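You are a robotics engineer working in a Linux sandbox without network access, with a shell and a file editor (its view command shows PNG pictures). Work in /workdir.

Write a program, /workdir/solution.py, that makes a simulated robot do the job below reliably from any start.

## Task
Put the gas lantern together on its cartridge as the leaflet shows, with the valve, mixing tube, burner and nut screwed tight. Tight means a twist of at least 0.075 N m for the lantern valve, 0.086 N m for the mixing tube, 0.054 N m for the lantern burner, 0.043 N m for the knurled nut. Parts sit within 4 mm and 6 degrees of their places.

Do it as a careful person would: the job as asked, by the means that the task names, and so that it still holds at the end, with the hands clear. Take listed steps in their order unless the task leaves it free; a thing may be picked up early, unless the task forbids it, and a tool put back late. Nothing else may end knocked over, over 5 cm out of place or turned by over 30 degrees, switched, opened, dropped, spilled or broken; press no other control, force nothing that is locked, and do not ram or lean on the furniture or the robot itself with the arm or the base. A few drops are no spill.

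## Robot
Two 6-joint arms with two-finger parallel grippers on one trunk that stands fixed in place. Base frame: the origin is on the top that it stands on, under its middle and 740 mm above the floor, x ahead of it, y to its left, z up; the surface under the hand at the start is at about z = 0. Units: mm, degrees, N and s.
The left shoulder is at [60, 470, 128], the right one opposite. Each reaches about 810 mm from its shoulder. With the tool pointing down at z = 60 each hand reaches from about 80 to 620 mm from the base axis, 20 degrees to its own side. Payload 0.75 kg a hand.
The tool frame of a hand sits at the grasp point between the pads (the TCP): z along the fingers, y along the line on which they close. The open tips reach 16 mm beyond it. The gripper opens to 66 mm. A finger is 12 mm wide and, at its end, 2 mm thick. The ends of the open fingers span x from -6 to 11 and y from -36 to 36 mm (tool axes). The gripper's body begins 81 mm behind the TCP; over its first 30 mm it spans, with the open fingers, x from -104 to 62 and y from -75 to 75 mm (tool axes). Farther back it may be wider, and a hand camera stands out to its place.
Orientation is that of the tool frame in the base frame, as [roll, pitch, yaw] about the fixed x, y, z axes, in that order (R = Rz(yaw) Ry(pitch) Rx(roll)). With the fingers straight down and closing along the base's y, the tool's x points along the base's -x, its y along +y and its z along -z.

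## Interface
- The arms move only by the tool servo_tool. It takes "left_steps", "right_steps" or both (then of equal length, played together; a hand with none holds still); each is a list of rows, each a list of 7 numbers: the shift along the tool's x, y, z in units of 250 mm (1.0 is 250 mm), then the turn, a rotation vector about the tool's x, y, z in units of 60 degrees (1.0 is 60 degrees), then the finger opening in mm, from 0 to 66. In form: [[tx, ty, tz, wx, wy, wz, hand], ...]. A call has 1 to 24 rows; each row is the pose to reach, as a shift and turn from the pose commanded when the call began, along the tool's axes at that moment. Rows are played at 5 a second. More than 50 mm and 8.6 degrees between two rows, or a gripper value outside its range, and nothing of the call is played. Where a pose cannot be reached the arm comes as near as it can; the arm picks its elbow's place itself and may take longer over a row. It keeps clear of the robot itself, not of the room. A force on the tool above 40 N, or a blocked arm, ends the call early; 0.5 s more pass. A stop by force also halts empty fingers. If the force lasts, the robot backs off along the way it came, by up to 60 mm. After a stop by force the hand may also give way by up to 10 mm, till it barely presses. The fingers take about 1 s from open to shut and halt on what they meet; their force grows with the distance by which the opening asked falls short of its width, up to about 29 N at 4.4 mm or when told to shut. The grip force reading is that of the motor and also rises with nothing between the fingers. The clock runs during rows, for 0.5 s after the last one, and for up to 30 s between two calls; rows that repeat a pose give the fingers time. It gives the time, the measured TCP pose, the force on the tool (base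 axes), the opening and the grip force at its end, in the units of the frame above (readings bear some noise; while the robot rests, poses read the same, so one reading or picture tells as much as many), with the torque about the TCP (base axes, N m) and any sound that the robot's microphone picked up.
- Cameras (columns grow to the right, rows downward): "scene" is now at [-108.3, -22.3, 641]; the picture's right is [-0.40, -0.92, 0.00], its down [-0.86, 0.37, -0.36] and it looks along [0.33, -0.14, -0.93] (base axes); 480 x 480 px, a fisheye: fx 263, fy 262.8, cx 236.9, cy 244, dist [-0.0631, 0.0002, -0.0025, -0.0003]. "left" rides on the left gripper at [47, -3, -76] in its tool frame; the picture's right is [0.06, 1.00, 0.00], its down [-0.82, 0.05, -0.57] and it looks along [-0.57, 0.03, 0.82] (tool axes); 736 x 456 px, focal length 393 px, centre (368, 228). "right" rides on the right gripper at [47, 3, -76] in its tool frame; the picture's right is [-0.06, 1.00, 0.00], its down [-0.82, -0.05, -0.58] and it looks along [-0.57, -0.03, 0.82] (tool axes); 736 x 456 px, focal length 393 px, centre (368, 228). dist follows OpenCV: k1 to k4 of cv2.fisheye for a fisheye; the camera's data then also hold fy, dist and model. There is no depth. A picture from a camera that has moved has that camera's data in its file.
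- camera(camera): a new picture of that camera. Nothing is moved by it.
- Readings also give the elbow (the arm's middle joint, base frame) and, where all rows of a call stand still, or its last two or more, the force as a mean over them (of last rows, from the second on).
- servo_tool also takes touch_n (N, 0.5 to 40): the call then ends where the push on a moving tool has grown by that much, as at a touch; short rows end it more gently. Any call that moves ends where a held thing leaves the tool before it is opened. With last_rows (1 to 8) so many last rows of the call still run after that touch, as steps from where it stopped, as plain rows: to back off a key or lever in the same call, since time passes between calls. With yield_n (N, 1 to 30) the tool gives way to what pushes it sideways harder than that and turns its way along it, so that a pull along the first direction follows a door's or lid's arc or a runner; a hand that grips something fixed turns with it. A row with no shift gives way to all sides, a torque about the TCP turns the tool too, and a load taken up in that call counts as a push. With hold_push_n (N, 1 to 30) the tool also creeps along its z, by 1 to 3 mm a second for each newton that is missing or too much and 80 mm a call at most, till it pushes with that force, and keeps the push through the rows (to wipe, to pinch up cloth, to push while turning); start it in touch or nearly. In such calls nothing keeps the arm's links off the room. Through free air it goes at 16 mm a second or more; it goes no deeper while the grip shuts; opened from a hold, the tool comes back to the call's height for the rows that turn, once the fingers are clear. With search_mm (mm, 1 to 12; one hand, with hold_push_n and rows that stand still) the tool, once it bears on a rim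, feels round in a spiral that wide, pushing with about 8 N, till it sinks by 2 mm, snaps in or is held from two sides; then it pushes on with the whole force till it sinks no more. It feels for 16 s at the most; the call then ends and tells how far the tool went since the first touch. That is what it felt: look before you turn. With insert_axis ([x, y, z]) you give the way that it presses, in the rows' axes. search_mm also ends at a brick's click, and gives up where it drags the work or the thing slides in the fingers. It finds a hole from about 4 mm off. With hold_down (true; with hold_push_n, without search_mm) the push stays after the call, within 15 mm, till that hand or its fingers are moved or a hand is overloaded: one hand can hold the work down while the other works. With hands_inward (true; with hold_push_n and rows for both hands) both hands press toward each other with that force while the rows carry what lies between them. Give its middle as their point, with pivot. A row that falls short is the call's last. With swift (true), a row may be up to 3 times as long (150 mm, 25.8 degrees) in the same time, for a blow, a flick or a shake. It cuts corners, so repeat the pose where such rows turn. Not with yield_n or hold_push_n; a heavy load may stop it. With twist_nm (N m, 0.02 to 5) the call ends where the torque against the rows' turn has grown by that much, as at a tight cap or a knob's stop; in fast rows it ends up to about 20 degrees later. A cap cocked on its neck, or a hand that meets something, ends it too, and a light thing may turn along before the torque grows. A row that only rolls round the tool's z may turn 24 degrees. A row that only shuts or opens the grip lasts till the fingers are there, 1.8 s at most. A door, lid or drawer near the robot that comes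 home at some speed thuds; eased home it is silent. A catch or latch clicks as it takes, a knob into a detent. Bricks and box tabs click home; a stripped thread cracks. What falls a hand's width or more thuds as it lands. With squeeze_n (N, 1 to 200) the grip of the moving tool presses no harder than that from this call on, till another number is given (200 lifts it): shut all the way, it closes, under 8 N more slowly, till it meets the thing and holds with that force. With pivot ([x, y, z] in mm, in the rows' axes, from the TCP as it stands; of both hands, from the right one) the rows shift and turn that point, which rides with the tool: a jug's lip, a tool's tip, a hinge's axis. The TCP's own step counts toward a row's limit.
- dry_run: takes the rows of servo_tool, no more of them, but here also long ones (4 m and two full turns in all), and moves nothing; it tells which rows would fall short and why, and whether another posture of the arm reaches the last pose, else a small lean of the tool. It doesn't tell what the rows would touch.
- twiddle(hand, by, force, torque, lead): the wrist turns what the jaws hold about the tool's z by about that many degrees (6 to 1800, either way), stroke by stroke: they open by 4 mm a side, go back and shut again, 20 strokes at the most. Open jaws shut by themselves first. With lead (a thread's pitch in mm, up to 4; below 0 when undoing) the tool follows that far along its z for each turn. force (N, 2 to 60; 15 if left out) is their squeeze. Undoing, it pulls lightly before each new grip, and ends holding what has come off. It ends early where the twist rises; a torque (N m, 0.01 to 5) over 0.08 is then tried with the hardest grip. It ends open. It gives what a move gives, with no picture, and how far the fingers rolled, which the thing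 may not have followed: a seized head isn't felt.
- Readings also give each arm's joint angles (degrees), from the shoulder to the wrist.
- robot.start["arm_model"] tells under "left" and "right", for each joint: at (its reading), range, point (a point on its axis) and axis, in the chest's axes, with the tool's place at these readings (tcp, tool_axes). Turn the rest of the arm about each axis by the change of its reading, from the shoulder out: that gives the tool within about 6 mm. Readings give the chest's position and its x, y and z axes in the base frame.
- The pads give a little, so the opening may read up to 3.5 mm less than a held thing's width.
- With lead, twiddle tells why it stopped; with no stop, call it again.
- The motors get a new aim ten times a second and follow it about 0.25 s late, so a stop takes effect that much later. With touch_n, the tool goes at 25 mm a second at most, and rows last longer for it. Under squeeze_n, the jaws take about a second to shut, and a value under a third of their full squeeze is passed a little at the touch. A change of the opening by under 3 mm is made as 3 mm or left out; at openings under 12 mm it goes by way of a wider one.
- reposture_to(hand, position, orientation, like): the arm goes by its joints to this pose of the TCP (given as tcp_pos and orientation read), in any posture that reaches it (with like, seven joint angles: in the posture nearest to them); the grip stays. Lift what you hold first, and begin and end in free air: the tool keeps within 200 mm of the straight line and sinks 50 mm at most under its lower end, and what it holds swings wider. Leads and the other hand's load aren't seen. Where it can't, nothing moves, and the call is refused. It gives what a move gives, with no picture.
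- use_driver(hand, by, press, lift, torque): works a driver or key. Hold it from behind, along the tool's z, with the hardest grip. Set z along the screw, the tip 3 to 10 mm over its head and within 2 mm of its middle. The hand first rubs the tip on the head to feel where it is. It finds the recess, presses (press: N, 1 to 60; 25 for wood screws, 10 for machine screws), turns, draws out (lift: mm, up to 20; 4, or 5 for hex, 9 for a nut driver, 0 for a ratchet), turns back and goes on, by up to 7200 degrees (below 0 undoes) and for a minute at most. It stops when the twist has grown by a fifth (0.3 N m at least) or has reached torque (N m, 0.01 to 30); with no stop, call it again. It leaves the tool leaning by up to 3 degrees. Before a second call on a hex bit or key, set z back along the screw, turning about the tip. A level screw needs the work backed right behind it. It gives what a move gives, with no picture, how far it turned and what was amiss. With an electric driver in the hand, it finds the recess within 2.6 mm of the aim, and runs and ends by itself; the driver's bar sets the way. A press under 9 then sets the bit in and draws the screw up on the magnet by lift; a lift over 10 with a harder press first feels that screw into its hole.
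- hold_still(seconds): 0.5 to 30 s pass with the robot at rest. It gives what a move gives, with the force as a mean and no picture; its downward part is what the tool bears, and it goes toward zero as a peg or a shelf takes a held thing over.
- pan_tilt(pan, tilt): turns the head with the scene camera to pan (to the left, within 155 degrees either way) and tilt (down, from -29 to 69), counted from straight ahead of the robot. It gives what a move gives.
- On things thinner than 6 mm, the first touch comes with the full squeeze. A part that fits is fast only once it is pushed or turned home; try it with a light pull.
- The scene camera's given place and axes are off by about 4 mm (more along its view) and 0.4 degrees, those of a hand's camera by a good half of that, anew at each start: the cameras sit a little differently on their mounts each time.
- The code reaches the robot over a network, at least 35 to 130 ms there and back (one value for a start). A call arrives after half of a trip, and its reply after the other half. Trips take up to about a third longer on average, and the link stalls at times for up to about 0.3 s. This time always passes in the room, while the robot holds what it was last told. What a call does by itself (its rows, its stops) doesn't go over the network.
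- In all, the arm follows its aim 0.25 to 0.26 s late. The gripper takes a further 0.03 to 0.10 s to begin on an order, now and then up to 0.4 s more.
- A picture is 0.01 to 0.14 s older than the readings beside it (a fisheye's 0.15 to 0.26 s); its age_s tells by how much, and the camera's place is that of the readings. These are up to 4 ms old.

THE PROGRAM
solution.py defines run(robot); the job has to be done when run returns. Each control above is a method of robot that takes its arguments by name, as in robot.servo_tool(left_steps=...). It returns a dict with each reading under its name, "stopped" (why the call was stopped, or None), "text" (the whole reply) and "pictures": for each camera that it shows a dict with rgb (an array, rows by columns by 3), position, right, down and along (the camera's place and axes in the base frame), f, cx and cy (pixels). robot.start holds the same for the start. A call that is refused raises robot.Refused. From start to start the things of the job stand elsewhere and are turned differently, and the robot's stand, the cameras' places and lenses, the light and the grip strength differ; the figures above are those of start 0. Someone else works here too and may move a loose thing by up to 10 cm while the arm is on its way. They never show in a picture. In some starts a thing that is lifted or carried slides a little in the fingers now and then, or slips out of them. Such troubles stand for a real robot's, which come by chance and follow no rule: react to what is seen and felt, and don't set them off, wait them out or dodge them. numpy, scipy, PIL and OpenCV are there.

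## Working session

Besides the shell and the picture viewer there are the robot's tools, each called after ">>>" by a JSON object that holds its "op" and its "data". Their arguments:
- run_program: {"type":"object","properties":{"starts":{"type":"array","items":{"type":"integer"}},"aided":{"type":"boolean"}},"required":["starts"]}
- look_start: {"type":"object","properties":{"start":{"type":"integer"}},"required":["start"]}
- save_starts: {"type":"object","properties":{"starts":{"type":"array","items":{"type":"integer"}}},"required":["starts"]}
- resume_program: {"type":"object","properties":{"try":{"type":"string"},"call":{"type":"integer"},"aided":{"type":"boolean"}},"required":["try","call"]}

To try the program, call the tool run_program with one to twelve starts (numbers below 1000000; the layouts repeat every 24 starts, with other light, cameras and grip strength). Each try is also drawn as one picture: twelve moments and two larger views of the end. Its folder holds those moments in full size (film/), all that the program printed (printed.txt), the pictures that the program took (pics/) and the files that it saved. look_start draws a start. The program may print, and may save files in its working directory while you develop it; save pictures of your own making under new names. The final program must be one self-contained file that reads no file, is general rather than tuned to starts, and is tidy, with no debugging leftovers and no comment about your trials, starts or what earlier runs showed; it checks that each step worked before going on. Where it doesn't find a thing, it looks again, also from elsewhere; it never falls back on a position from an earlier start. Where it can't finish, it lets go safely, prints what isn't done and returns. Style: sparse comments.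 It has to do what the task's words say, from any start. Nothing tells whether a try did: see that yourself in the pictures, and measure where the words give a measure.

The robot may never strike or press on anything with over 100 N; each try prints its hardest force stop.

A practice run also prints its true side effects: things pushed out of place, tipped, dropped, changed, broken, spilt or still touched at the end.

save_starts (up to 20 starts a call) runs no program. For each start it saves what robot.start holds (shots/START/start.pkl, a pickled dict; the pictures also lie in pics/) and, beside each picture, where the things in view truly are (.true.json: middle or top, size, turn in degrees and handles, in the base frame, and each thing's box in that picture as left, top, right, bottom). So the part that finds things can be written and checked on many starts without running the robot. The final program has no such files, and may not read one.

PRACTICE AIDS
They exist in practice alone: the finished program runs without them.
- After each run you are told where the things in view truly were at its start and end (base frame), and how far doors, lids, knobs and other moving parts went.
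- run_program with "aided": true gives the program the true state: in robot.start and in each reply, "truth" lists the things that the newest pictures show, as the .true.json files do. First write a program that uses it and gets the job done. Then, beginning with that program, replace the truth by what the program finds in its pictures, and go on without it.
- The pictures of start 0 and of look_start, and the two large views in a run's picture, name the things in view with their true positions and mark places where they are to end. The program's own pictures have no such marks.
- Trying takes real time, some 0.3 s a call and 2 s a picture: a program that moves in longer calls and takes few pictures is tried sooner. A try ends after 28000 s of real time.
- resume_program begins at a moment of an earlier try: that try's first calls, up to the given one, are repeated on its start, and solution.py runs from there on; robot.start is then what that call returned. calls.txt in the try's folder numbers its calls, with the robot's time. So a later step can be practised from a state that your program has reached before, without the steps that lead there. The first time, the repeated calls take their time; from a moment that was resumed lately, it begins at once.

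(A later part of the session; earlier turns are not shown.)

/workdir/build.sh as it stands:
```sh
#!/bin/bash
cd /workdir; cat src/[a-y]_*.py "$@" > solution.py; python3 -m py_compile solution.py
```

```bash
cd /workdir; cat src/d_cell.py
```

```text
# ---------------------------------------------------------------- the table

FAINT = ('guard', 'globe')
# What is added to a fit's score: faint edges score low, straight ones are met by chance.
ALLOWANCE = {'guard': .1, 'globe': .19, 'burner': .05, 'holder': -.12}
# Upright cylinders (radius, top) that enclose a part.
TIERS = {'cartridge': [(76, 10), (57, 62), (42, 78), (18, 86), (5, 95)], 'valve': [(36, 26), (16, 30), (8, 44)],
         'holder': [(31, 12), (7, 25)], 'tube': [(14, 28), (7, 55)], 'burner': [(12, 19), (7, 94)],
         'shield': [(33, 3), (11, 14)], 'hood': [(47, 5), (32, 9), (18, 25)]}
# How a part may rest, as the height of its foot, its tilt and its spin; the jet may lie on its holder.
STANDING = (0, 0, 0)
FALLEN = {'valve': [(16, 90, 0)], 'jet': [(5.6, 90, 30), (17.3, 90, 30)], 'tube': [(13.75, 90, 0), (19.8, 106.7, 0)],
          'burner': [(13.8, 96.7, 0)], 'mantle': [(14, 90, 0)], 'guard': [(37.9, 90, 0)], 'globe': [(29.9, 90, 0)],
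          'nut': [(12.9, 90, 0)]}
TABLE_EDGE = -62


class Part(Frame):
    def __init__(self, est, name):
        super().__init__(est)
        self.name, self.shape = name, SHAPES[name]
        self.found = self.done = False
        self.leads, self.last, self.misses, self.searches = [], None, 0, 0
        self.tried, self.turned, self.likeness = [], 0., 0.

    @property
    def foot(self):
        return self.T[:3, 3]

    @property
    def middle(self):
        return apply(self.T, self.shape.height / 2 * UP)

    @property
    def lying(self):
        return self.parent is None and self.T[2, 2] < .5

    @property
    def stance(self):
        """The frame in which it is taken: upright, or along its axis with x down."""
        axis = self.T[:3, 2]
        side = unit(np.cross(UP, axis))
        return pose(self.foot, np.c_[np.cross(side, axis), side, axis]) if self.lying else pose(self.foot)

    @property
    def hull(self):
        return np.vstack([CIRCLE * self.shape.radius + z * self.shape.height * UP for z in (0, .5, 1)] + [[0, 0, 0]])

    @property
    def cylinders(self):
        """Upright cylinders (x, y, radius, foot, top) that enclose it."""
        radius, height = self.shape.radius, self.shape.height
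        tiers, (x, y, z) = TIERS.get(self.name, [(radius, height)]), self.foot
        if self.lying:
            return [(*apply(self.T, k * height * UP)[:2], tiers[0][0], 0, radius + tiers[0][0]) for k in (.15, .5, .85)]
        return [(x, y, r, z, z + top) for r, top in tiers]

    @property
    def slack(self):
        """How far it may have moved unseen: on the table, on another part or in the fingers."""
        if self.parent is None:
            return np.diag(spread(2, .1, .05, 2))
        if isinstance(self.parent, Part):
            return np.diag(spread(1, 1.5, 1.2, 2))
        lever = np.eye(6)
        lever[:3, 3:] = -skew(self.local[:3, 3] - 14 * UP)
        slack = lever * np.r_[1.5, .3, 1.5, np.radians([.8, 2, .8])]
        # Glass shows too faintly for pictures to tell more than how far it slid down.
        return np.c_[.15 * slack, np.r_[1.5 * self.local[:3, 2], 0, 0, 0]] if self.name == 'globe' else slack

    def set_down(self, foot, yaw, posture, reach):
        height, tilt, spin = posture
        T = pose(foot * [1, 1, 0] + height * UP, rot(yaw * UP) @ rot([0, tilt * DEG, 0]) @ rot(spin * DEG * UP))
        self.put(None, T, spread(reach, .3, .5, 6) if tilt else spread(reach, .15, .1, 6 * (self.name == 'holder')))

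    def shown_by(self, fit):
        """How surely a fit shows this part."""
        return 0. if fit is None else fit.score - 1.2 / np.sqrt(fit.count) + ALLOWANCE.get(self.name, 0)

    def lose(self):
        if self.parent or self.last is None:
            self.last, self.searches = self.middle * [1, 1, 0], 0
        self.found, self.misses, self.leads = False, 0, [(1, self.last)]
        self.set_down(self.last, 0, STANDING, 0)


def seen_as(T, sigma):
    """The covariance, in a camera's axes, of deviations in the axes of T."""
    M = np.kron(np.eye(2), T[:3, :3]) * sigma
    return M @ M.T


def fit_noise(shape, T):
    """What a fitted pose may be off by through the shape's model."""
    sight, size = T[:3, 3] * max(.003, .06 / shape.radius), max(2 * shape.radius, shape.height)
    noise = np.diag(np.r_[[.08] * 3, [.12 / size] * 3] ** 2)
    noise[:3, :3] += np.outer(sight, sight)
    return noise


def off_mast(P):
    """The least distance of the points from the robot's mast and its foot."""
    x, y, z = P.T
    return min(np.hypot(x + .2 * (z - 80), y).min() - 24, np.linalg.norm(P - [10, 0, 35], axis=1).min() - 50)


def off_cylinders(P, cylinders):
    x, y, radius, foot, top = np.array([(0, 0, 42, 0, 25), *cylinders]).T[:, :, None]
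    return np.max([np.hypot(P[:, 0] - x, P[:, 1] - y) - radius, P[:, 2] - top, foot - P[:, 2]], 0).min()


class Cell:
    """The robot and what it knows of the table."""

    def __init__(self, robot):
        self.robot, self.est = robot, Filter()
        self.arms = [Arm(robot, self.est, side) for side in ('left', 'right')]
        self.parts = {name: Part(self.est, name) for name in SHAPES}
        self.cartridge = self.parts['cartridge']
        self.leaflet = self.first = None

    def stack(self):
        return [self.cartridge] + [part for part in self.parts.values() if part.parent is self.cartridge]

    # ---- looking

    def snap(self, arm):
        view = View(self.robot.camera(camera=arm.side)['pictures'][arm.side])
        doubt = np.trace(self.est.P[arm.slot, arm.slot])
        self.est.loosen(arm.tool.slot, np.r_[[150 * doubt] * 3, [doubt / 2] * 3])
        fingers = Fingers(arm.width)
        T, H = self.est.relative(arm.eye, arm.tool)
        if arm.held is None and arm.width > 15:
            fit = self.best_fit(view, fingers, [(T, H @ self.est.P @ H.T + np.diag(spread(.1, .1, .05, .05) ** 2))])
            if fit and fit.score > .45:
                self.est.absorb(arm.eye, arm.tool, fit, np.diag(spread(.2, .2, .15, .15) ** 2), 40)
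        view.cover([apply(inv(arm.eye.local), outline) for outline in fingers.outlines])
        view.maps, view.arm, arm.view = None, arm, view
        return view

    def best_fit(self, view, shape, guesses, others=()):
        """The best fit for any of the guesses, each a pose and its covariance."""
        tries = sorted(((score, start, T, cov) for T, cov in guesses
                        for score, start in scan(view, shape, T, cov, others)), key=lambda t: -t[0])
        fits = [Fit(view, shape, start, T, cov, others) for _, start, T, cov in tries[:5 + len(guesses) // 2]]
        return max((fit for fit in fits if fit.count >= 20), key=lambda fit: fit.merit, default=None)

    def in_front(self, view, part, T):
        """The known parts that may hide a part at T."""
        back, others = inv(view.arm.eye.T), []
        middle = apply(T, part.shape.height / 2 * UP)
        for other in self.parts.values():
            if other.found and other is not part:
                S = back @ other.T
                centre = apply(S, other.shape.height / 2 * UP)
                sizes = sum(np.hypot(p.shape.radius, p.shape.height / 2) / np.linalg.norm(c)
                            for p, c in ((part, middle), (other, centre)))
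                if np.linalg.norm(unit(centre) - unit(middle)) < sizes * 1.2:
                    others.append((other.shape, S))
        return others

    def in_sight(self, view, part, spot=None):
        """The share of a part's edges that the view would show."""
        T = inv(view.arm.eye.T) @ (part.T if spot is None else pose(spot))
        middle = apply(T, part.shape.height / 2 * UP)
        if middle[2] < 40 or np.abs(view.project(middle) / view.size - .5).max() > .75:
            return 0.
        whole = len(view.outline(part.shape, T, 6)[0])
        return view.outline(part.shape, T, 6, self.in_front(view, part, T))[3].sum() / max(whole, 1)

    def track(self, view, part):
        """Measures a part near where it is expected; tells whether it was seen there."""
        eye, mover, held = view.arm.eye, self.cartridge if part.done else part, part is view.arm.held
        T, H = self.est.relative(eye, part)
        noise, others = fit_noise(part.shape, T), self.in_front(view, part, T)
        cov, slack, scale = H @ self.est.P @ H.T + noise, H[:, mover.slot] @ mover.slack, 1
        fit = self.best_fit(view, part.shape, [(T, cov + slack @ slack.T)], others)
        if part.shown_by(fit) < .55 and not (part.name == 'globe' and part.parent):
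            swung = [inv(eye.local) @ pose(14 * UP, rot([0, a * DEG, 0])) @ pose(-14 * UP) @ part.local for a in (20, -20)]
            far = self.best_fit(view.halved(), part.shape, [(S, cov + 12 * slack @ slack.T) for S in [T] + swung * held],
                                others)
            far = far and self.best_fit(view, part.shape, [(far.T, cov + slack @ slack.T)], others)
            if part.shown_by(far) > .47 and (fit is None or far.score > fit.score + .06):
                fit, scale = far, 3.5
        if part.shown_by(fit) < (.28 if part.done else .33):
            return False
        if not self.est.absorb(eye, part, fit, noise, 25):
            if part.shown_by(fit) < .45:
                return False
            self.est.loosen(mover.slot, scale * mover.slack)
            self.est.absorb(eye, part, fit, noise)
        part.misses = 0
        return True

    def discover(self, view, part, spots):
        """Looks for a part on the table near any of the spots; one that was lost may have fallen over."""
        eye, half, lost = view.arm.eye, part.shape.height / 2, part.last is not None
        postures = [STANDING] + FALLEN.get(part.name, []) * lost

        def guess(spot, yaw, posture, reach):
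            part.set_down(spot - half * np.sin(posture[1] * DEG) * toward(yaw), yaw, posture, reach)
            T, H = self.est.relative(eye, part)
            return T, H @ self.est.P @ H.T + fit_noise(part.shape, T)

        def place(fit):
            T = eye.T @ fit.T
            posture = min(postures, key=lambda p: abs(p[0] - T[2, 3]) + abs(p[1] - np.arccos(T[2, 2].clip(-1, 1)) / DEG))
            return apply(T, half * UP), bearing(T[:, 2 if posture[1] else 0]), posture

        ways = [(yaw, STANDING) for yaw in np.radians(range(0, 180, 20 if part.name == 'holder' else 180))]
        ways += product(np.radians(range(0, 360, 15)), postures[1:2])
        part.found = False
        fit = self.best_fit(view.greens() if part.name == 'globe' else view, part.shape,
                            [guess(spot, *way, 14) for spot, way in product(spots, ways)])
        if fit and (lost or part.name == 'globe'):
            spot, yaw, posture = place(fit)
            ways = product(yaw + np.radians([0, 6, -6, 180, 174, 186]), postures[1:]) if posture[1] else [(yaw, posture)]
            fit = self.best_fit(view, part.shape, [guess(spot, *way, 3) for way in ways], self.in_front(view, part, fit.T))
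        part.likeness = part.shown_by(fit)
        if part.likeness < max(.46 - .05 * (part.searches + lost), .37) or fit.share < .6 or fit.count < 25:
            return False
        guess(*place(fit), 28)
        rivals, spot = self.rivals(part.middle, part), part.middle * [1, 1, 0]
        if any(other.likeness > part.likeness for other in rivals) or self.screened(view, spot) or spot[0] < TABLE_EDGE:
            return False
        part.found = self.est.absorb(eye, part, fit, fit_noise(part.shape, fit.T), 40)
        for other in rivals:
            other.found = not part.found
        return part.found

    def screened(self, view, spot):
        """Tells whether the mast or the leaflet stands between the camera and a spot."""
        return self.room(np.linspace(spot + 10 * UP, view.arm.eye.T[:3, 3], 30), []) < 0

    def rivals(self, spot, part):
        """The other parts on the table that leave no room for this one at a spot."""
        radius = part.shape.radius - (7 if part.last is None else 15)
        return [other for other in self.parts.values() if other.found and other.parent is None and other is not part
                and {part.name, other.name} != {'jet', 'holder'}
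                and np.linalg.norm((other.middle - spot)[:2]) < other.shape.radius + radius]

    def overview(self, parts):
        """Ranks the places where the scene camera may show each of the parts."""
        view = View(self.robot.camera(camera='scene')['pictures']['scene'])
        back, self.first = inv(view.given), self.first or view
        table = np.median(view.tint(apply(back, np.mgrid[0:400:15, -400:400:15, :1].reshape(3, -1).T)), 0)
        if self.leaflet is None:
            self.leaflet = find_leaflet(view, table)
        tiles = [np.array([x, y, 0.]) for x in range(-25, 480, 70) for y in range(-490, 491, 70)]
        screens = self.obstacles(*(part for part in self.parts.values() if part not in self.stack() or not self.cartridge.found))
        news = [(strength, spot) for strength, spot in novelties(view, self.first, table)
                if off_cylinders(np.linspace(spot + 10 * UP, view.given[:3, 3], 80), screens) > 6]
        for part in parts:
            leads = []
            for tile, yaw in product(tiles, range(0, 90, 30 if part.name == 'holder' else 90)):
                T = back @ pose(tile, rot(yaw * DEG * UP))
                leads += [(score - .15 * off_colour(view, part.name, S, table), (view.given @ S)[:3, 3] * [1, 1, 0])
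                          for score, S in scan(view, part.shape, T, seen_as(back, np.array([17, 16, 0, 0, 0, 0])))]
            if part.last is not None:
                leads = [(score + (.1 if np.linalg.norm(spot - part.last) < 125 else -.15), spot) for score, spot in leads]
                leads += [(.35 + strength - np.linalg.norm(spot - part.last) / 1200, spot) for strength, spot in news]
                fair = sorted(score for score, _ in leads)[-8]
                leads += [(fair, part.last + 56 * spot) for spot in [0 * UP, *CIRCLE[::2], *1.75 * CIRCLE[1::2]]]
            part.leads = []
            for score, spot in sorted(leads, key=lambda lead: -lead[0]):
                if (spot[0] > TABLE_EDGE and self.room(spot[None] + 12 * UP, []) > 3
                        and all(np.linalg.norm(spot - other) > 28 for _, other in part.leads)):
                    part.leads.append((score, spot))

    def survey(self, parts):
        """Looks at the best leads with the hands till the parts are found."""
        for _ in range(7 + len(parts)):
            for part in parts:
                part.leads = [(score, spot) for score, spot in part.leads
                              if all(other.likeness < .5 for other in self.rivals(spot, part))]
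            missing = sorted((part for part in parts if part.leads and not part.found), key=lambda p: -p.leads[0][0])
            if not missing:
                break
            part, tried = missing[0], missing[0].leads[0]
            height, spins = part.shape.height, np.roll([0, 40, -40, 80, -80], -part.searches)
            for arm in sorted(self.arms, key=lambda arm: np.linalg.norm(tried[1] - arm.shoulder)):
                if not arm.held and self.face(arm, tried[1] + height / 2 * UP, 215 + height / 3, spins):
                    view = self.snap(arm)
                    self.refresh(view)
                    for other in missing:
                        self.check_leads(view, other)
                    break
            part.leads = [lead for lead in part.leads if lead is not tried]

    def check_leads(self, view, part):
        back = inv(view.arm.eye.T)
        near = [lead for lead in part.leads[:40] if np.linalg.norm(apply(back, lead[1])) < 360
                and self.in_sight(view, part, lead[1]) > (.8 if part.last is None else .55)][:5]
        if near and not self.discover(view, part, [spot for _, spot in near]):
            part.leads = [(score - .1 * any(spot is s for _, s in near), spot) for score, spot in part.leads]
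            part.leads.sort(key=lambda lead: -lead[0])

    def refresh(self, view, but=None):
        """Measures the known parts on the table that the view shows well; notes those that are gone."""
        for part in self.parts.values():
            if part.found and part.parent is None and part is not but:
                distance, share = np.linalg.norm(part.foot - view.arm.eye.T[:3, 3]), self.in_sight(view, part)
                if distance < 380 and share > .6 and not self.screened(view, part.foot) and not self.track(view, part):
                    part.misses += distance < 330 and share > .8
                    if part.misses > 1:
                        log('GONE', part.name)  #D
                        part.lose()

    def calibrate(self, arm):
        """Looks at the cartridge from several sides to learn the arm's errors."""
        part, seen = self.cartridge, 0
        for spin, lean, opening in ((0, 0, 66), (65, 0, 50), (-65, 0, 40), (0, 22, 60), (30, 10, 66), (-30, 10, 66)):
            if seen == 4 or not (part.found or part.leads):
                break
            spot = part.foot if part.found else part.leads[0][1]
            if not self.face(arm, spot + 60 * UP, 250, [spin], [lean, lean + 15], opening):
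                continue
            view = self.snap(arm)
            if (part.found and self.track(view, part)) or self.discover(view, part, [spot]):
                seen += 1
            elif len(part.leads) > 1 and spin < 0:
                part.leads.pop(0)
        if seen < 3:
            raise Trouble('the cartridge was not found')
        arm.calibrated = True

    # ---- moving

    def obstacles(self, *ignored):
        """Upright cylinders around everything that stands about."""
        rows = [(*arm.shoulder[:2], radius, 0, top) for arm in self.arms for radius, top in ((100, 45), (60, 165))]
        for part in self.parts.values():
            if part in ignored or any(part is arm.held for arm in self.arms):
                continue
            if part.found:
                rows += part.cylinders
            elif part.leads:
                rows.append((*part.leads[0][1][:2], part.shape.radius + 12, 0, part.shape.height))
        return rows

    def room(self, P, obstacles):
        """The least distance of the points from the obstacles, the mast and the leaflet."""
        least = min(off_cylinders(P, obstacles), off_mast(P))
        if self.leaflet is not None:
            x, y, z = apply(inv(self.leaflet), P).T
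            least = min(least, np.max([np.abs(x) - 218, .45 * z - .89 * y - 8, y - 200, z - 272], 0).min())
        return least

    def elbow_room(self, arm, q, hull, obstacles):
        """The room of the forearm, and that by which the robot, going by its readings, keeps the hand off the mast."""
        T, P, _ = arm.chain(q)
        limbs = np.vstack([np.linspace(P[2], P[4], 10), np.linspace(P[4], apply(T, -150 * UP), 3)])
        return min(self.room(limbs, obstacles) - 40, off_mast(apply(T, hull)))

    def clearance(self, arm, q, hull, obstacles):
        P = apply(arm.at(q), hull)
        return min(self.room(P, obstacles), P[:, 2].min(), self.elbow_room(arm, q, hull, obstacles))

    def hull(self, arm, opening=None):
        """Points that outline a hand with its load, in the tool frame."""
        if arm.held is None:
            return arm.body(opening)
        return np.vstack([arm.body(arm.width), apply(arm.held.local, arm.held.hull)])

    def travel(self, arm, T, opening=None):
        for other in self.arms:
            if other is not arm:
                self.park(other)
        self.go(arm, T, opening)

    def go(self, arm, T, opening=None):
        """Takes the hand to T through free air, by the way that leaves most room."""
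        goal = arm.solve(T)
        if goal is None:
            raise Trouble('out of reach')
        hull, obstacles = self.hull(arm, max(arm.opening, opening or 0)), self.obstacles()

        def stations(q):
            S = arm.at(q)
            inward, level = -toward(arm.radial(S[:3, 3])), max(arm.at(arm.q)[2, 3], T[2, 3]) + 20 - S[2, 3]
            shifts = [up * UP + back * inward for up, back in
                      ((50, 0), (110, 0), (level, 0), (0, 110), (50, 130), (180, 0), (110, 200))] + [-90 * S[:3, 2]]
            vias = [arm.solve(pose(shift) @ S, q) for shift in shifts]
            return [[]] + [[via] for via in vias if via is not None]

        def length(path):
            return sum(np.abs(b - a)[:5].max() for a, b in zip(path, path[1:]))

        ends, best = [(self.clearance(arm, q, hull, obstacles), q) for q in (arm.q, goal)], (-np.inf, None)
        for path in sorted(([arm.q] + a + b + [goal] for a, b in product(stations(arm.q), stations(goal))), key=length):
            way = np.vstack([np.linspace(a, b, int(np.abs(b - a).max() / (3 * DEG)) + 2)[1:] for a, b in zip(path, path[1:])])
            spare = np.inf
            for q in way:
                wanted = min(35, *(room + 60 * np.abs(q - end)[:5].max() for room, end in ends))
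                spare = min(spare, self.clearance(arm, q, hull, obstacles) - wanted)
                if spare < best[0]:
                    break
            if spare > best[0]:
                best = (spare, path)
            if spare > -3:
                break
        path = best[1]
        ease = goal + (path[-2] - goal) * min(.5, 1.2 * DEG / np.abs(path[-2] - goal).max(initial=1e-6))
        arm.parked = False
        log('   travel spare %.0f via %d' % (best[0], len(path) - 2))  #D
        arm.follow([via for via in path[1:-1] for _ in range(2)] + [ease, goal], opening)

    def park(self, arm):
        if not arm.parked:
            self.go(arm, pose(arm.shoulder * [1, 1, 0] + [190, 0, 250], hand_axes(0)))
            arm.parked = True

    def face(self, arm, point, distance, spins, leans=(0, 15, 30), opening=66):
        """Takes the camera to where it shows a point between the fingers; tells whether there is such a place."""
        hull, obstacles = self.hull(arm, opening), self.obstacles()
        for extra, lean, spin in product((0, 45, 90), leans, spins):
            R = hand_axes(arm.radial(point) + spin * DEG, lean * DEG)
            T = pose(point - R @ (arm.eye.local[:3, 3] + (distance + extra) * np.array([-.42, 0, .91])), R)
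            q = arm.solve(T)
            if q is not None and self.clearance(arm, q, hull, obstacles) > 22 and apply(T, hull)[:, 2].min() > 110:
                self.travel(arm, T, opening)
                return True
        return False
```

```bash
cd /workdir; sed -n 1,260p src/e_job.py
```

```text
# ---------------------------------------------------------------- the job

class Hold:
    """The finger tips take a part at the height tips, side from its axis, and then read width."""

    def __init__(self, tips, width, opening, side=0., squeeze=200, leans=(0, 15, 30, 45)):
        self.tips, self.width, self.opening, self.side = tips, width, opening, side
        self.squeeze, self.leans = squeeze, np.radians(leans)

    def tool(self, stance, heading, lean):
        R, corner = hand_axes(heading, lean), 7.5 if lean >= 0 else -1.7
        x, depth = corner * abs(np.sin(lean)), np.clip(abs(lean) / DEG - 55, 0, 24) / 8
        return stance @ pose((self.tips + (corner - x) * np.sin(lean)) * UP + R @ [-x, self.side, depth - 16], R)


class Step:
    """Where a part goes.

    It is centred on the part onto. Its foot has to find its way in at the heights gates, comes to lie at rest and
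    ends at home, down a thread of 1 mm pitch if twist (N m) is to make it tight.
    """

    def __init__(self, onto, gates, rest, home=None, twist=0.):
        self.onto, self.gates, self.rest, self.home, self.twist = onto, gates, rest, home or rest, twist


LEAFLET = {
    'valve': Step('cartridge', [95], 89.2, 86, .075),
    'jet': Step('valve', [129.5], 120.5),
    'seat': Step('valve', [141.5, 129.5], 116.3),
    'tube': Step('valve', [141.5, 129.5], 122.4, 119.2, .086),
    'burner': Step('tube', [174], 168.4, 165.2, .054),
    'mantle': Step('burner', [259], 184),
    'guard': Step('seat', [130.5, 124.5], 118.7),
    'globe': Step('seat', [190.5, 124.8], 118.7),
    'shield': Step('burner', [259], 218.8),
    'hood': Step('burner', [259], 224.2),
    'nut': Step('burner', [259], 256, 249.3, .043),
}
UPRIGHT = {
    'valve': Hold(32.5, 14.9, 30), 'jet': Hold(10, 11.2, 26), 'seat': Hold(9.5, 1.5, 16, side=40.9),
    'tube': Hold(9, 26.6, 42), 'burner': Hold(6, 23, 40), 'mantle': Hold(10, 27.3, 42, squeeze=4),
    'guard': Hold(61, 3, 16, side=36.2, leans=(45, 55, 65)),
    'globe': Hold(77, 58.5, 66, squeeze=20, leans=(15, 30, 45, 55, 65)),
    'shield': Hold(5.5, 20.7, 38), 'hood': Hold(15, 35, 52), 'nut': Hold(3.5, 25, 40),
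}
STEEP = (58, 72, -58, -70)
LYING = {
    'valve': Hold(33, 14.9, 28, leans=STEEP), 'jet': Hold(10.5, 11.7, 22, leans=STEEP),
    'tube': Hold(32, 13.2, 28, leans=STEEP), 'burner': Hold(4, 23, 38, leans=STEEP),
    'mantle': Hold(9, 27.3, 42, squeeze=4, leans=STEEP), 'guard': Hold(61, 3, 16, side=36.2, leans=(50, 58, -58)),
    'globe': Hold(80, 58.5, 66, squeeze=20, leans=STEEP), 'nut': Hold(2, 25, 38, leans=STEEP),
}
FEELERS = [0 * UP, 0 * UP, *1.7 * CIRCLE[[0, 6, 2, 8, 4, 10]], *3.2 * CIRCLE[[1, 7, 3, 9, 5, 11]]]


def hold_of(part):
    return (LYING if part.lying else UPRIGHT)[part.name]


def headroom(part, T):
    """How far above the tool pose T open fingers are clear of a part."""
    return max(apply(part.T, part.hull)[:, 2].max() - apply(T, 16 * UP)[2] + 8, 20)


class Job(Cell):
    def __init__(self, robot):
        super().__init__(robot)
        self.jet, self.holder = self.parts['jet'], self.parts['holder']
        self.refound = False
        self.stow_jet()

    def stow_jet(self):
        self.jet.put(self.holder, pose(4 * UP), spread(.1, .2, .3))

    def top(self):
        return max(part.foot[2] + part.shape.height for part in self.stack())

    def axis(self, part, z):
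        """The point at the height z on the axis that a part is to be centred on."""
        base = self.parts[LEAFLET[part.name].onto]
        return apply(base.T, (z - base.foot[2]) * UP)

    def over_lantern(self, part):
        return np.linalg.norm((part.foot - self.cartridge.foot)[:2]) < 22

    # ---- planning

    def best_heading(self, arm, part, stance, lean, lift, near, headings=None):
        """The best rating and heading with which the arm can hold a part at stance, and lift above it."""
        hold, radial, best = hold_of(part), arm.radial(stance[:3, 3]), (-np.inf, None)
        hull, obstacles, everything = arm.body(hold.opening), self.obstacles(part, *near), self.obstacles(part)
        hand, bend = hull[:, 2] < -30, (30 if part.lying else 16) * DEG
        for heading in radial + np.arange(-165, 166, 15) * DEG if headings is None else headings:
            T = hold.tool(stance, heading, lean)
            P, high = apply(T, hull), lift or headroom(part, T)
            room = min(P[hand, 2].min(), *(self.room(P + z * UP, obstacles) for z in (0, high / 2, high)))
            rating = -3 * abs(wrap(heading_of(T) - radial)) - 6 * abs(lean)
            if room < -4 * part.lying or P[:, 2].min() < -1 or min(room, 22) + rating <= best[0]:
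                continue
            ends = [arm.solve(raised(T, z)) for z in (0, high)]
            if off_cylinders(P[hand], everything) < 3 or any(q is None for q in ends):
                continue
            spare = min(self.elbow_room(arm, q, hull, everything) for q in ends)
            strain = max(6 * abs(q[3]) + 20 * max(40 * DEG - q[2], 0) + 50 * max(bend - abs(q[4]), 0) for q in ends)
            if spare > 0:
                best = max(best, (min(room, spare, 22) + rating - strain - 15 * (ends[0][4] * ends[1][4] < 0), heading))
        return best

    def plan(self, part, onward=True):
        """The arm that is to take a part, its lean, and its headings at the part and onward at the lantern; or None."""
        step, best = LEAFLET[part.name], (-np.inf, None)
        on_holder = part is self.jet and part.middle[2] > 11
        near = self.stack() if part.parent is self.cartridge else [self.holder] if on_holder else []
        for arm, lean in product(self.arms, hold_of(part).leans if onward else np.radians([90, -90, 115, -115, 65, -65])):
            headings, there = None, (0, None)
            if part.lying:
                headings = np.pi * (lean < 0) + np.radians([0] if part is self.jet else [0, 14, -14])
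            elif part is self.jet:
                headings = bearing(part.T[:, 0]) + np.arange(6) * np.pi / 3
            if onward:
                there = self.best_heading(arm, part, pose(self.axis(part, step.home)), lean,
                                          self.top() - step.home + 16, self.stack())
            if there[0] + 22 > best[0]:
                here = self.best_heading(arm, part, part.stance, lean, None, near, headings)
                rating = here[0] + there[0] - 3 * part.tried.count((arm, lean)) ** 2
                rating -= 8 * (lean > 0) if part.lying else 6 * (step.twist * lean > 0)
                if rating > best[0]:
                    best = (rating, (arm, lean, here[1], there[1]))
        if best[1]: log('plan', part.name, '%.1f' % best[0], best[1][0].side, np.degrees(best[1][1:3 + onward]), 'lying' * int(part.lying))  #D
        return best[1]

    def holding(self, arm, foot, heading):
        """The tool pose that has the held part upright at foot."""
        local = arm.held.local
        up = local[:3, 2]
        side = unit(np.array([0, 1., 0]) - up[1] * up)
        R = rot(heading * UP) @ np.array([np.cross(side, up), side, up])
        return pose(foot - R @ local[:3, 3], R)

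    def marks(self, view):
        """The firm parts of the lantern that a view shows best, each with its share in sight."""
        shares = [(self.in_sight(view, part), part) for part in self.stack()
                  if part is self.cartridge or part.done and part.name not in FAINT]
        return sorted((pair for pair in shares if pair[0] > .15), key=lambda pair: -pair[0])[:3]

    def vantage(self, arm, T, heading):
        """A pose beside T from which the camera shows the lantern past the load."""
        now, goal, best = arm.q, arm.solve(T), (-np.inf, T)
        hull, obstacles = self.hull(arm), self.obstacles()
        nods = (0, 25) if T[2, 0] < -.75 else (0,)
        for nod, distance, turn in product(nods, (25, 70, 130, 200), (0, 40, -40, 80, -80)):
            distance += arm.held.shape.radius
            S = pose(nod * UP - distance * toward(heading + turn * DEG)) @ T @ pose(R=rot([0, nod * DEG, 0]))
            q = arm.solve(S)
            if q is None or q[4] * goal[4] < 0 or abs(q[3] - goal[3]) > 1:
                continue
            if self.clearance(arm, q, hull, obstacles) > 10:
                arm.q = q
                rating = min(sum(share for share, _ in self.marks(arm.view)), 1.3) - distance / 250 - nod / 80
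                arm.q = now
                best = max(best, (rating, S), key=lambda pair: pair[0])
        log('   vantage %.2f' % best[0], best[1][:3, 3] - T[:3, 3])  #D
        return best[1]

    # ---- taking

    def watch(self, arm, part):
        """Measures a part and the lantern in a new picture; tells for each whether it was seen."""
        view = self.snap(arm)
        if part is arm.held:
            caged = part.name == 'globe' and part.foot[2] < LEAFLET['globe'].gates[0]
            self.est.loosen(part.slot, .2 * part.slack * (not caged))
            return caged or self.track(view, part), any([self.track(view, mark) for _, mark in self.marks(view)])
        lantern = any([self.track(view, mark) for _, mark in self.marks(view)])
        return self.track(view, part), lantern

    def straddle(self, arm, part, heading, lean):
        """Brings the open fingers down around a part."""
        hold, sought = hold_of(part), self.holder if part.parent is self.holder else part
        high = headroom(part, hold.tool(part.stance, heading, lean))
        above = raised(hold.tool(part.stance, heading, lean), high) @ pose(-40 * UP)
        self.travel(arm, arm.within_reach(above), hold.opening)
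        for z in (high, 5):
            view = self.snap(arm)
            if not self.track(view, sought):
                self.withdraw(arm, 50)
                self.doubt(arm, sought)
                raise Trouble('it is not where it was')
            if z == high:
                self.refresh(view, sought)
            arm.glide(arm.within_reach(raised(hold.tool(part.stance, heading, lean), z)), 8)

    def doubt(self, arm, part):
        """Has a part that was missed looked for again."""
        if part.parent is self.cartridge:
            self.inspect(arm, part)
        else:
            part.lose()

    def close_on(self, arm, part, heading, lean):
        hold = arm.hold = hold_of(part)
        T = hold.tool(part.stance, heading, lean)
        for _ in range(3):
            arm.poise(T, (0, 0, 14))
            arm.sink(arm.at(arm.q)[2, 3] - T[2, 3])
            arm.ease()
            if abs(arm.at(arm.q)[2, 3] - T[2, 3]) < 3.5:
                break
        arm.grip(0, 7, squeeze_n=hold.squeeze)
        log('   closed', gap(arm.at(arm.q), T)[:3], 'width', arm.width)  #D
        if abs(arm.width - hold.width) > 2.5:
            arm.grip(hold.opening)
            self.withdraw(arm, headroom(part, T) + 20)
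            self.doubt(arm, part)
            raise Trouble('the fingers did not get hold of it')
        on_corners = part is self.jet and arm.width > 12
        held = inv(arm.tool.T) @ part.stance @ pose(R=rot((heading + on_corners * 30 * DEG) * UP))
        held[1, 3] = -hold.side
        part.put(arm.tool, held, .6 * spread(1, 1, 1, 1))
        self.est.loosen(part.slot, .7 * part.slack)
        part.found, arm.held, arm.grasp = True, part, arm.width

    def take(self, part):
        """Picks a part up; gives the arm that holds it."""
        plan = self.plan(part) or part.lying and self.plan(part, onward=False)
        if not plan:
            raise Trouble('no arm can take it to the lantern')
        arm, lean, heading, arm.heading = plan
        part.tried.append((arm, lean))
        self.straddle(arm, part, heading, lean)
        self.close_on(arm, part, heading, lean)
        if self.over_lantern(part):
            self.lift_off(arm)
        else:
            arm.taken = arm.at(arm.q)
            arm.glide(raised(arm.taken, 13))
            arm.glide(arm.within_reach(raised(arm.taken, 13) @ pose(-25 * UP)))
        seen = self.track(self.snap(arm), part)
        log('held', seen, part.local[:3, 3], np.degrees(np.arcsin(part.local[:2, 2])), 'width', arm.width, tru(part.name))  #D
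        checkpoint(self, part.name + '_held')  #D
        if arm.heading is None:
            self.lay_out(arm)
            raise Trouble('it had fallen awkwardly and was laid down elsewhere')
        return arm

    def withdraw(self, arm, distance):
        arm.glide(arm.within_reach(arm.at(arm.q) @ pose(-distance * UP)))

    def lift_off(self, arm):
        """Raises a load above the lantern."""
        arm.glide(arm.within_reach(raised(arm.at(arm.q), max(self.top() + 12 - arm.held.foot[2], 1))))

    def put_back(self, arm):
        """Sets a load down where it was taken."""
        part = arm.held
        self.travel(arm, arm.within_reach(raised(arm.taken, 20) @ pose(-25 * UP)))
        arm.glide(raised(arm.taken, 20))
```

```bash
cd /workdir; sed -n 260,520p src/e_job.py
```

```text
        arm.glide(raised(arm.taken, 20))
        arm.glide(raised(arm.taken, 5), 4)
        arm.poise(arm.taken, tries=2)
        arm.sink(arm.at(arm.q)[2, 3] - arm.taken[2, 3], 1)
        self.leave(arm)
        part.lose()

    def lay_out(self, arm):
        """Lays a load down in the open, its top toward the arm."""
        obstacles, was = self.obstacles(), arm.taken @ arm.held.local
        spots = [arm.shoulder * [1, 1, 0] + reach * toward(a * DEG) for reach in (360, 320, 400) for a in range(-90, 91, 10)]
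        spot = max((spot for spot in spots if 50 < spot[0] < 380 and abs(spot[1]) < 380), key=lambda spot: self.room(
            np.array([spot + 10 * UP, spot + 50 * UP - 90 * toward(arm.radial(spot))]), obstacles))
        turn = arm.radial(spot) + 210 * DEG - bearing(was[:, 2])
        arm.taken = pose(spot, rot(turn * UP)) @ pose(apply(was, arm.held.shape.height / 2 * UP) * [-1, -1, 0]) @ arm.taken
        self.put_back(arm)

    # ---- placing

    def lower(self, arm, part):
        """Brings the held part down the lantern's axis till it rests."""
        step, shift = LEAFLET[part.name], FEELERS[0]

        def aim(z):
            return self.holding(arm, self.axis(part, z) + shift, arm.heading)

        self.travel(arm, self.vantage(arm, arm.within_reach(aim(self.top() + 14)), arm.heading))
        held, lantern = self.watch(arm, part)
        show(self, arm, 'vantage %s %s' % (held, lantern))  #D
        if not (held or part.name in FAINT):
            raise Trouble('it is not seen in the hand')
        if not (lantern or self.refound):
            self.cartridge.lose()
            self.refound = True
            raise Trouble('the lantern is not where it was')
        self.lift_off(arm)
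        arm.glide(arm.within_reach(aim(self.top() + 11)))
        for gate in step.gates:
            through = max(gate - 4.5, (gate + step.rest) / 2)
            if part.foot[2] > gate + 16:
                arm.glide(aim(gate + 6), 6)
            for shift in FEELERS:
                self.watch(arm, part)
                arm.poise(aim(gate), part.local[:3, 3])
                arm.sink(part.foot[2] - max(gate - 7.5, step.rest), 1)
                show(self, arm, 'gate')  #D
                if abs(arm.width - arm.grasp) > 2:
                    raise Trouble('it was wrenched in the fingers')
                if part.foot[2] < through:
                    break
                arm.glide(aim(gate + 5))
            else:
                raise Trouble('it does not go on')
        self.watch(arm, part)
        if part.foot[2] > through + 1:
            raise Trouble('it slid in the fingers')
        if part.foot[2] > step.rest + 12:
            shift = FEELERS[0]
            arm.glide(aim(step.rest + 6), 6)
            arm.poise(aim(step.rest), part.local[:3, 3], tries=1)
        arm.sink(max(part.foot[2] - step.rest, 0), 2.5)
        part.turned, self.refound = 0., False
        show(self, arm, 'rests')  #D

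    def release(self, arm):
        """Opens the fingers on the part, which then counts to the lantern."""
        part = arm.held
        T, arm.held = inv(self.cartridge.T) @ part.T, None
        foot = T[:3, 3] * ([0, 0, 1] if np.hypot(*T[:2, 3]) < 22 else 1)
        part.put(self.cartridge, pose(foot, rot(bearing(T[:, 0]) * UP)), spread(1.2 if part.name in FAINT else .3, 1.5, .6))
        self.est.loosen(self.cartridge.slot, spread(.7))
        arm.ease()
        arm.grip(arm.hold.opening)

    def leave(self, arm):
        clear = min(arm.held.shape.height - arm.hold.tips, 50) + 22
        self.release(arm)
        self.withdraw(arm, clear)

    def stroke(self, arm, part):
        """Turns the held part on; tells whether it got 'tight', 'slips' at the thread's end, or is still 'free'."""
        step, begin = LEAFLET[part.name], arm.rolled
        pace = (9 if part.turned < (step.rest - step.home - 1.4) * 2 * np.pi else 4) * DEG
        arm.sink(0, 6)
        while arm.rolled < 147 * DEG and arm.roll(150 * DEG - arm.rolled, pace, twist_nm=.06):
            # Pressing keeps the cartridge from turning along.
            arm.sink(0, 14)
            firm, twists = arm.roll(13 * DEG, DEG, twist_nm=max(1.25 * step.twist, .06)), []
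            arm.sink(0, 14)
            for _ in range(3):
                arm.roll(1.2 * DEG)
                twists.append(arm.twist())
            show(self, arm, 'twists %s %s lag %.2f' % (firm, np.array(twists) * 1e3, (arm.aim - arm.q)[5] / DEG))  #D
            if firm and max(twists) > step.twist + .025:
                return 'tight'
            if np.mean(twists) > .065:
                return 'slips'
            arm.ease()
            arm.sink(0, 6)
        part.turned += arm.rolled - begin
        show(self, arm, 'stroke lag %.2f' % ((arm.aim - arm.q)[5] / DEG))  #D
        return 'free'

    def screw(self, arm, part):
        """Turns a part that rests on its thread clockwise till it is tight; gives the arm that did it."""
        step, results = LEAFLET[part.name], []
        if arm.held and not (np.abs(part.local[:2, 2]).max() < 1.5 * DEG and abs(part.local[0, 3]) < 2):
            self.leave(arm)
        if not arm.held:
            _, heading, arm = max(((*self.best_heading(arm, part, part.stance, 0, 6, self.stack()), arm)
                                   for arm in self.arms), key=lambda choice: choice[0])
            if heading is None:
                raise Trouble('no arm can turn it')
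            self.straddle(arm, part, heading, 0)
            self.close_on(arm, part, heading, 0)
        while True:
            try:
                results.append(self.stroke(arm, part))
            finally:
                self.release(arm)
            tight = results[-1] == 'tight' or results.count('slips') == 3
            if tight or len(results) > step.rest - step.home + 5:
                break
            arm.roll(-168 * DEG - arm.rolled)
            self.watch(arm, part)
            log('   now at', part.local[:3, 3], tru(part.name), tru('cartridge'))  #D
            self.close_on(arm, part, heading_of(arm.at(arm.q)), 0)
        self.withdraw(arm, min(part.shape.height - arm.hold.tips, 50) + 22)
        if not tight:
            raise Trouble('it does not get tight')
        return arm

    def sits(self, part, top):
        """Tells whether a part is known to be on the lantern's axis, between its home and the height top."""
        T = part.local
        return (part.parent is self.cartridge and LEAFLET[part.name].home - 2.6 < T[2, 3] < top + 2.6
                and np.hypot(*T[:2, 3]) < 3.2 and T[2, 2] > np.cos(4 * DEG))

    def inspect(self, arm, part):
        """Looks at a part on the lantern, from other sides too if need be; tells whether it is home."""
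        step, seen = LEAFLET[part.name], False
        for spins in (None, (0, 25, -25), (45, 25), (-45, -25)):
            distance = 165 + self.top() - part.middle[2] + part.shape.radius / 2
            if spins is None or self.face(arm, part.middle, distance, spins, (15, 30, 45, 60)):
                if self.watch(arm, part)[0]:
                    seen = True
                    log('inspect', part.local[:3, 3] - step.home * UP, np.degrees(part.local[:2, 2]), tru(part.name), tru('cartridge'))  #D
                    if self.sits(part, step.home):
                        return True
        if not seen:
            part.lose()
        return False

    # ---- the whole

    def search(self, needed):
        """Looks for all parts that are not known, if one of them is needed now or has hardly been looked for."""
        missing = [part for part in self.parts.values() if not part.found and part.parent is None
                   and not (part is self.holder and self.jet.done)]
        if not any(part in needed or part.searches < 2 for part in missing):
            return
        for arm in self.arms:
            self.park(arm)
        self.overview(missing)
        for arm in self.arms:
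            if not arm.calibrated:
                self.calibrate(arm)
        self.survey([part for part in missing if part.name != 'globe'])
        self.survey([part for part in missing if part.name == 'globe'])
        for part in missing:
            part.searches += 1
        if self.jet in missing and not self.jet.found and self.jet.searches > 1:
            # It may have dropped back into its holder.
            self.stow_jet()
        state(self)  #D

    def mount(self, part):
        step = LEAFLET[part.name]
        self.search([self.cartridge, part, part.parent])
        if not self.cartridge.found:
            raise Trouble('the cartridge was not found')
        if not (self.holder if part.parent is self.holder else part).found:
            raise Trouble('it was not found')
        arm = next((arm for arm in self.arms if arm.held), None)
        if self.sits(part, step.rest):
            arm = part.tried[-1][0]
        else:
            arm = arm or self.take(part)
            self.lower(arm, part)
            if not step.twist:
                self.leave(arm)
        if step.twist:
            arm = self.screw(arm, part)
        if not self.inspect(arm, part):
            raise Trouble('it does not sit right')
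        part.done = True

    def recover(self, afresh):
        """Frees the hands after a step has failed; a load that is still held is put back if afresh."""
        for arm in self.arms:
            part = arm.held
            if part is None:
                continue
            over = self.over_lantern(part)
            if arm.width > max(arm.grasp - 5, arm.grasp / 2):
                arm.grasp = arm.width
                if over:
                    self.lift_off(arm)
                if afresh or arm.heading is None:
                    self.put_back(arm)
                continue
            self.leave(arm)
            if over:
                part.put(self.cartridge, pose(LEAFLET[part.name].rest * UP), spread(.5, 1.5, .6))
                self.inspect(arm, part)
            else:
                part.lose()

    def assemble(self, part):
        """Mounts a part, trying again after each trouble."""
        for attempt in range(10):
            try:
                if attempt:
                    self.recover(attempt % 3 == 0 and part is not self.jet)
                self.mount(part)
                checkpoint(self, part.name)  #D
                return
            except Trouble as trouble:
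                print('%s: %s' % (part.name, trouble))
                trouble_seen(self, part.name, trouble)  #D

    def finish(self):
        """Lets go of what is still held and takes the hands away."""
        for _ in range(3):
            try:
                self.recover(True)
                for arm in self.arms:
                    self.park(arm)
                return
            except Trouble as trouble:
                print('clearing up: %s' % trouble)

    def work(self):
        for name in LEAFLET:
            if not self.parts[name].done:
                self.assemble(self.parts[name])
            if not self.parts[name].done:
                break
        self.finish()
        left = [name for name in LEAFLET if not self.parts[name].done]
        print('Not done: ' + ', '.join(left) if left else 'The lantern is put together.')
```

```bash
cd /workdir; cut -c1-260 runs/030_start10/log.txt | head -50; ls runs | tail -8; ls runs/030_start10 | head -30
```

```text
[526]    travel spare 0 via 0
[528]    fit mantle score 0.60 n 95 share 1.00 d 282 (1.5s)
[528]    fit mantle score 0.61 n 94 share 1.00 d 282 (0.1s)
[528]       -> mantle True surprise 0.1 moved [-0.   -0.15 -0.03] [ 0.1  -0.02  0.  ]
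[528] STATE mantle LYING [ 187.78 -438.39]
[528] plan mantle -6.7 right [-115.  166.] lying
[528]    travel spare 0 via 1
[530]    fit mantle score 0.59 n 137 share 1.00 d 161 (0.1s)
[530]    fit mantle score 0.60 n 137 share 1.00 d 161 (0.0s)
[530]       -> mantle True surprise 1.3 moved [ 0.3   0.21 -0.15] [ 0.   -0.   -0.67]
[531]    REPLY servo_tool  ["right hand out of reach, approached as far as the arm can: row 6 (row 6: the arm would meet the robot's body; short by 6.0 mm and 0.0 degrees)"]
[531] TROUBLE mantle out of reach < assemble mount take straddle glide follow send w [66.0, 41.0]
[532]    truth T([183.0, -440.0] z[-2.0, 30.0] y-15.0 t90 @532) T([120.0, -99.0] z[0.0, 95.0] y89.0 t0 @532)
[532] plan mantle -8.2 right [-90. 166.] lying
[532]    travel spare 0 via 1
[534]    fit mantle score 0.56 n 162 share 1.00 d 164 (0.1s)
[534]    fit mantle score 0.56 n 161 share 1.00 d 164 (0.0s)
[534]       -> mantle True surprise 1.0 moved [ 0.09 -0.14 -0.11] [-0.   -0.   -0.09]
[535]    REPLY servo_tool  ["right hand out of reach, approached as far as the arm can: row 3 (row 3: the arm would meet the robot's body; short by 5.0 mm and 0.0 degrees)"]
[535] TROUBLE mantle out of reach < assemble mount take straddle glide follow send w [66.0, 41.0]
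[536]    truth T([183.0, -440.0] z[-2.0, 30.0] y-15.0 t90 @536) T([120.0, -99.0] z[0.0, 95.0] y89.0 t0 @536)
[536] plan mantle -9.3 right [-115.  166.] lying
[536]    travel spare 0 via 1
[538]    fit mantle score 0.61 n 135 share 1.00 d 160 (0.1s)
[538]    fit mantle score 0.60 n 134 share 1.00 d 160 (0.0s)
[538]       -> mantle True surprise 0.4 moved [-0.07 -0.02  0.  ] [-0.03  0.01 -0.06]
[539]    REPLY servo_tool  ["right hand out of reach, approached as far as the arm can: row 6 (row 6: the arm would meet the robot's body; short by 10.0 mm and 0.0 degrees)"]
[539] TROUBLE mantle out of reach < assemble mount take straddle glide follow send w [66.0, 41.0]
[540]    truth T([183.0, -440.0] z[-2.0, 30.0] y-15.0 t90 @540) T([120.0, -99.0] z[0.0, 95.0] y89.0 t0 @540)
[540] plan mantle -11.2 right [-90. 166.] lying
[540]    travel spare 0 via 1
[542]    fit mantle score 0.54 n 158 share 1.00 d 163 (0.1s)
[542]    fit mantle score 0.54 n 160 share 1.00 d 163 (0.0s)
[542]       -> mantle True surprise 0.3 moved [ 0.03 -0.05 -0.03] [-0.01 -0.    0.02]
[543]    REPLY servo_tool  ["right hand out of reach, approached as far as the arm can: row 3 (row 3: the arm would meet the robot's body; short by 7.0 mm and 0.0 degrees)"]
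[543] TROUBLE mantle out of reach < assemble mount take straddle glide follow send w [66.0, 41.0]
[544]    truth T([183.0, -440.0] z[-2.0, 30.0] y-15.0 t90 @544) T([120.0, -99.0] z[0.0, 95.0] y89.0 t0 @544)
[544] plan mantle -18.3 right [-115.  166.] lying
[544]    travel spare 0 via 1
[546]    fit mantle score 0.63 n 139 share 1.00 d 161 (0.1s)
[546]    fit mantle score 0.62 n 139 share 1.00 d 161 (0.0s)
[546]       -> mantle True surprise 0.3 moved [-0.06  0.02 -0.  ] [-0.01  0.01 -0.  ]
[547]    REPLY servo_tool  ["right hand out of reach, approached as far as the arm can: row 6 (row 6: the arm would meet the robot's body; short by 8.0 mm and 0.0 degrees)"]
[547] TROUBLE mantle out of reach < assemble mount take straddle glide follow send w [66.0, 41.0]
[548]    truth T([183.0, -440.0] z[-2.0, 30.0] y-15.0 t90 @548) T([120.0, -99.0] z[0.0, 95.0] y89.0 t0 @548)
[548] plan mantle -19.1 right [115. -14.] lying
[548]    travel spare 1 via 0
[551]    fit mantle score 0.47 n 185 share 1.00 d 142 (0.1s)
[551]    fit mantle score 0.48 n 186 share 1.00 d 142 (0.0s)
[551]       -> mantle True surprise 9.2 moved [-0.39  0.16 -0.01] [ 0.05  0.02 -0.02]
028_start10
028_start21
028_start8
029_start10
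029_start21
029_start8
029_start9
030_start10
calls.txt
film
film.png
log.txt
pics
printed.txt
solution.py
v528.jpg
v530.jpg
v534.jpg
v538.jpg
v542.jpg
v546.jpg
v551.jpg
v556.jpg
v561.jpg
v565.jpg
v569.jpg
```

```bash
cd /workdir; cp -r src src_v4; ./build.sh src/z_debug.py dev/x6.py; cat dev/x6.py; wc -l solution.py
```

```text
def run(robot):
    robot=Spy(robot)
    try:
        c=restore(CP,robot) if 'CP' in globals() else Job(robot)
        if 'patch' in globals(): patch(c)
        c.work()
        robot.camera(camera='scene')
        log('END',[n for n in LEAFLET if not c.parts[n].done],'cpu',time.process_time())
    finally: flush()
1792 solution.py
```

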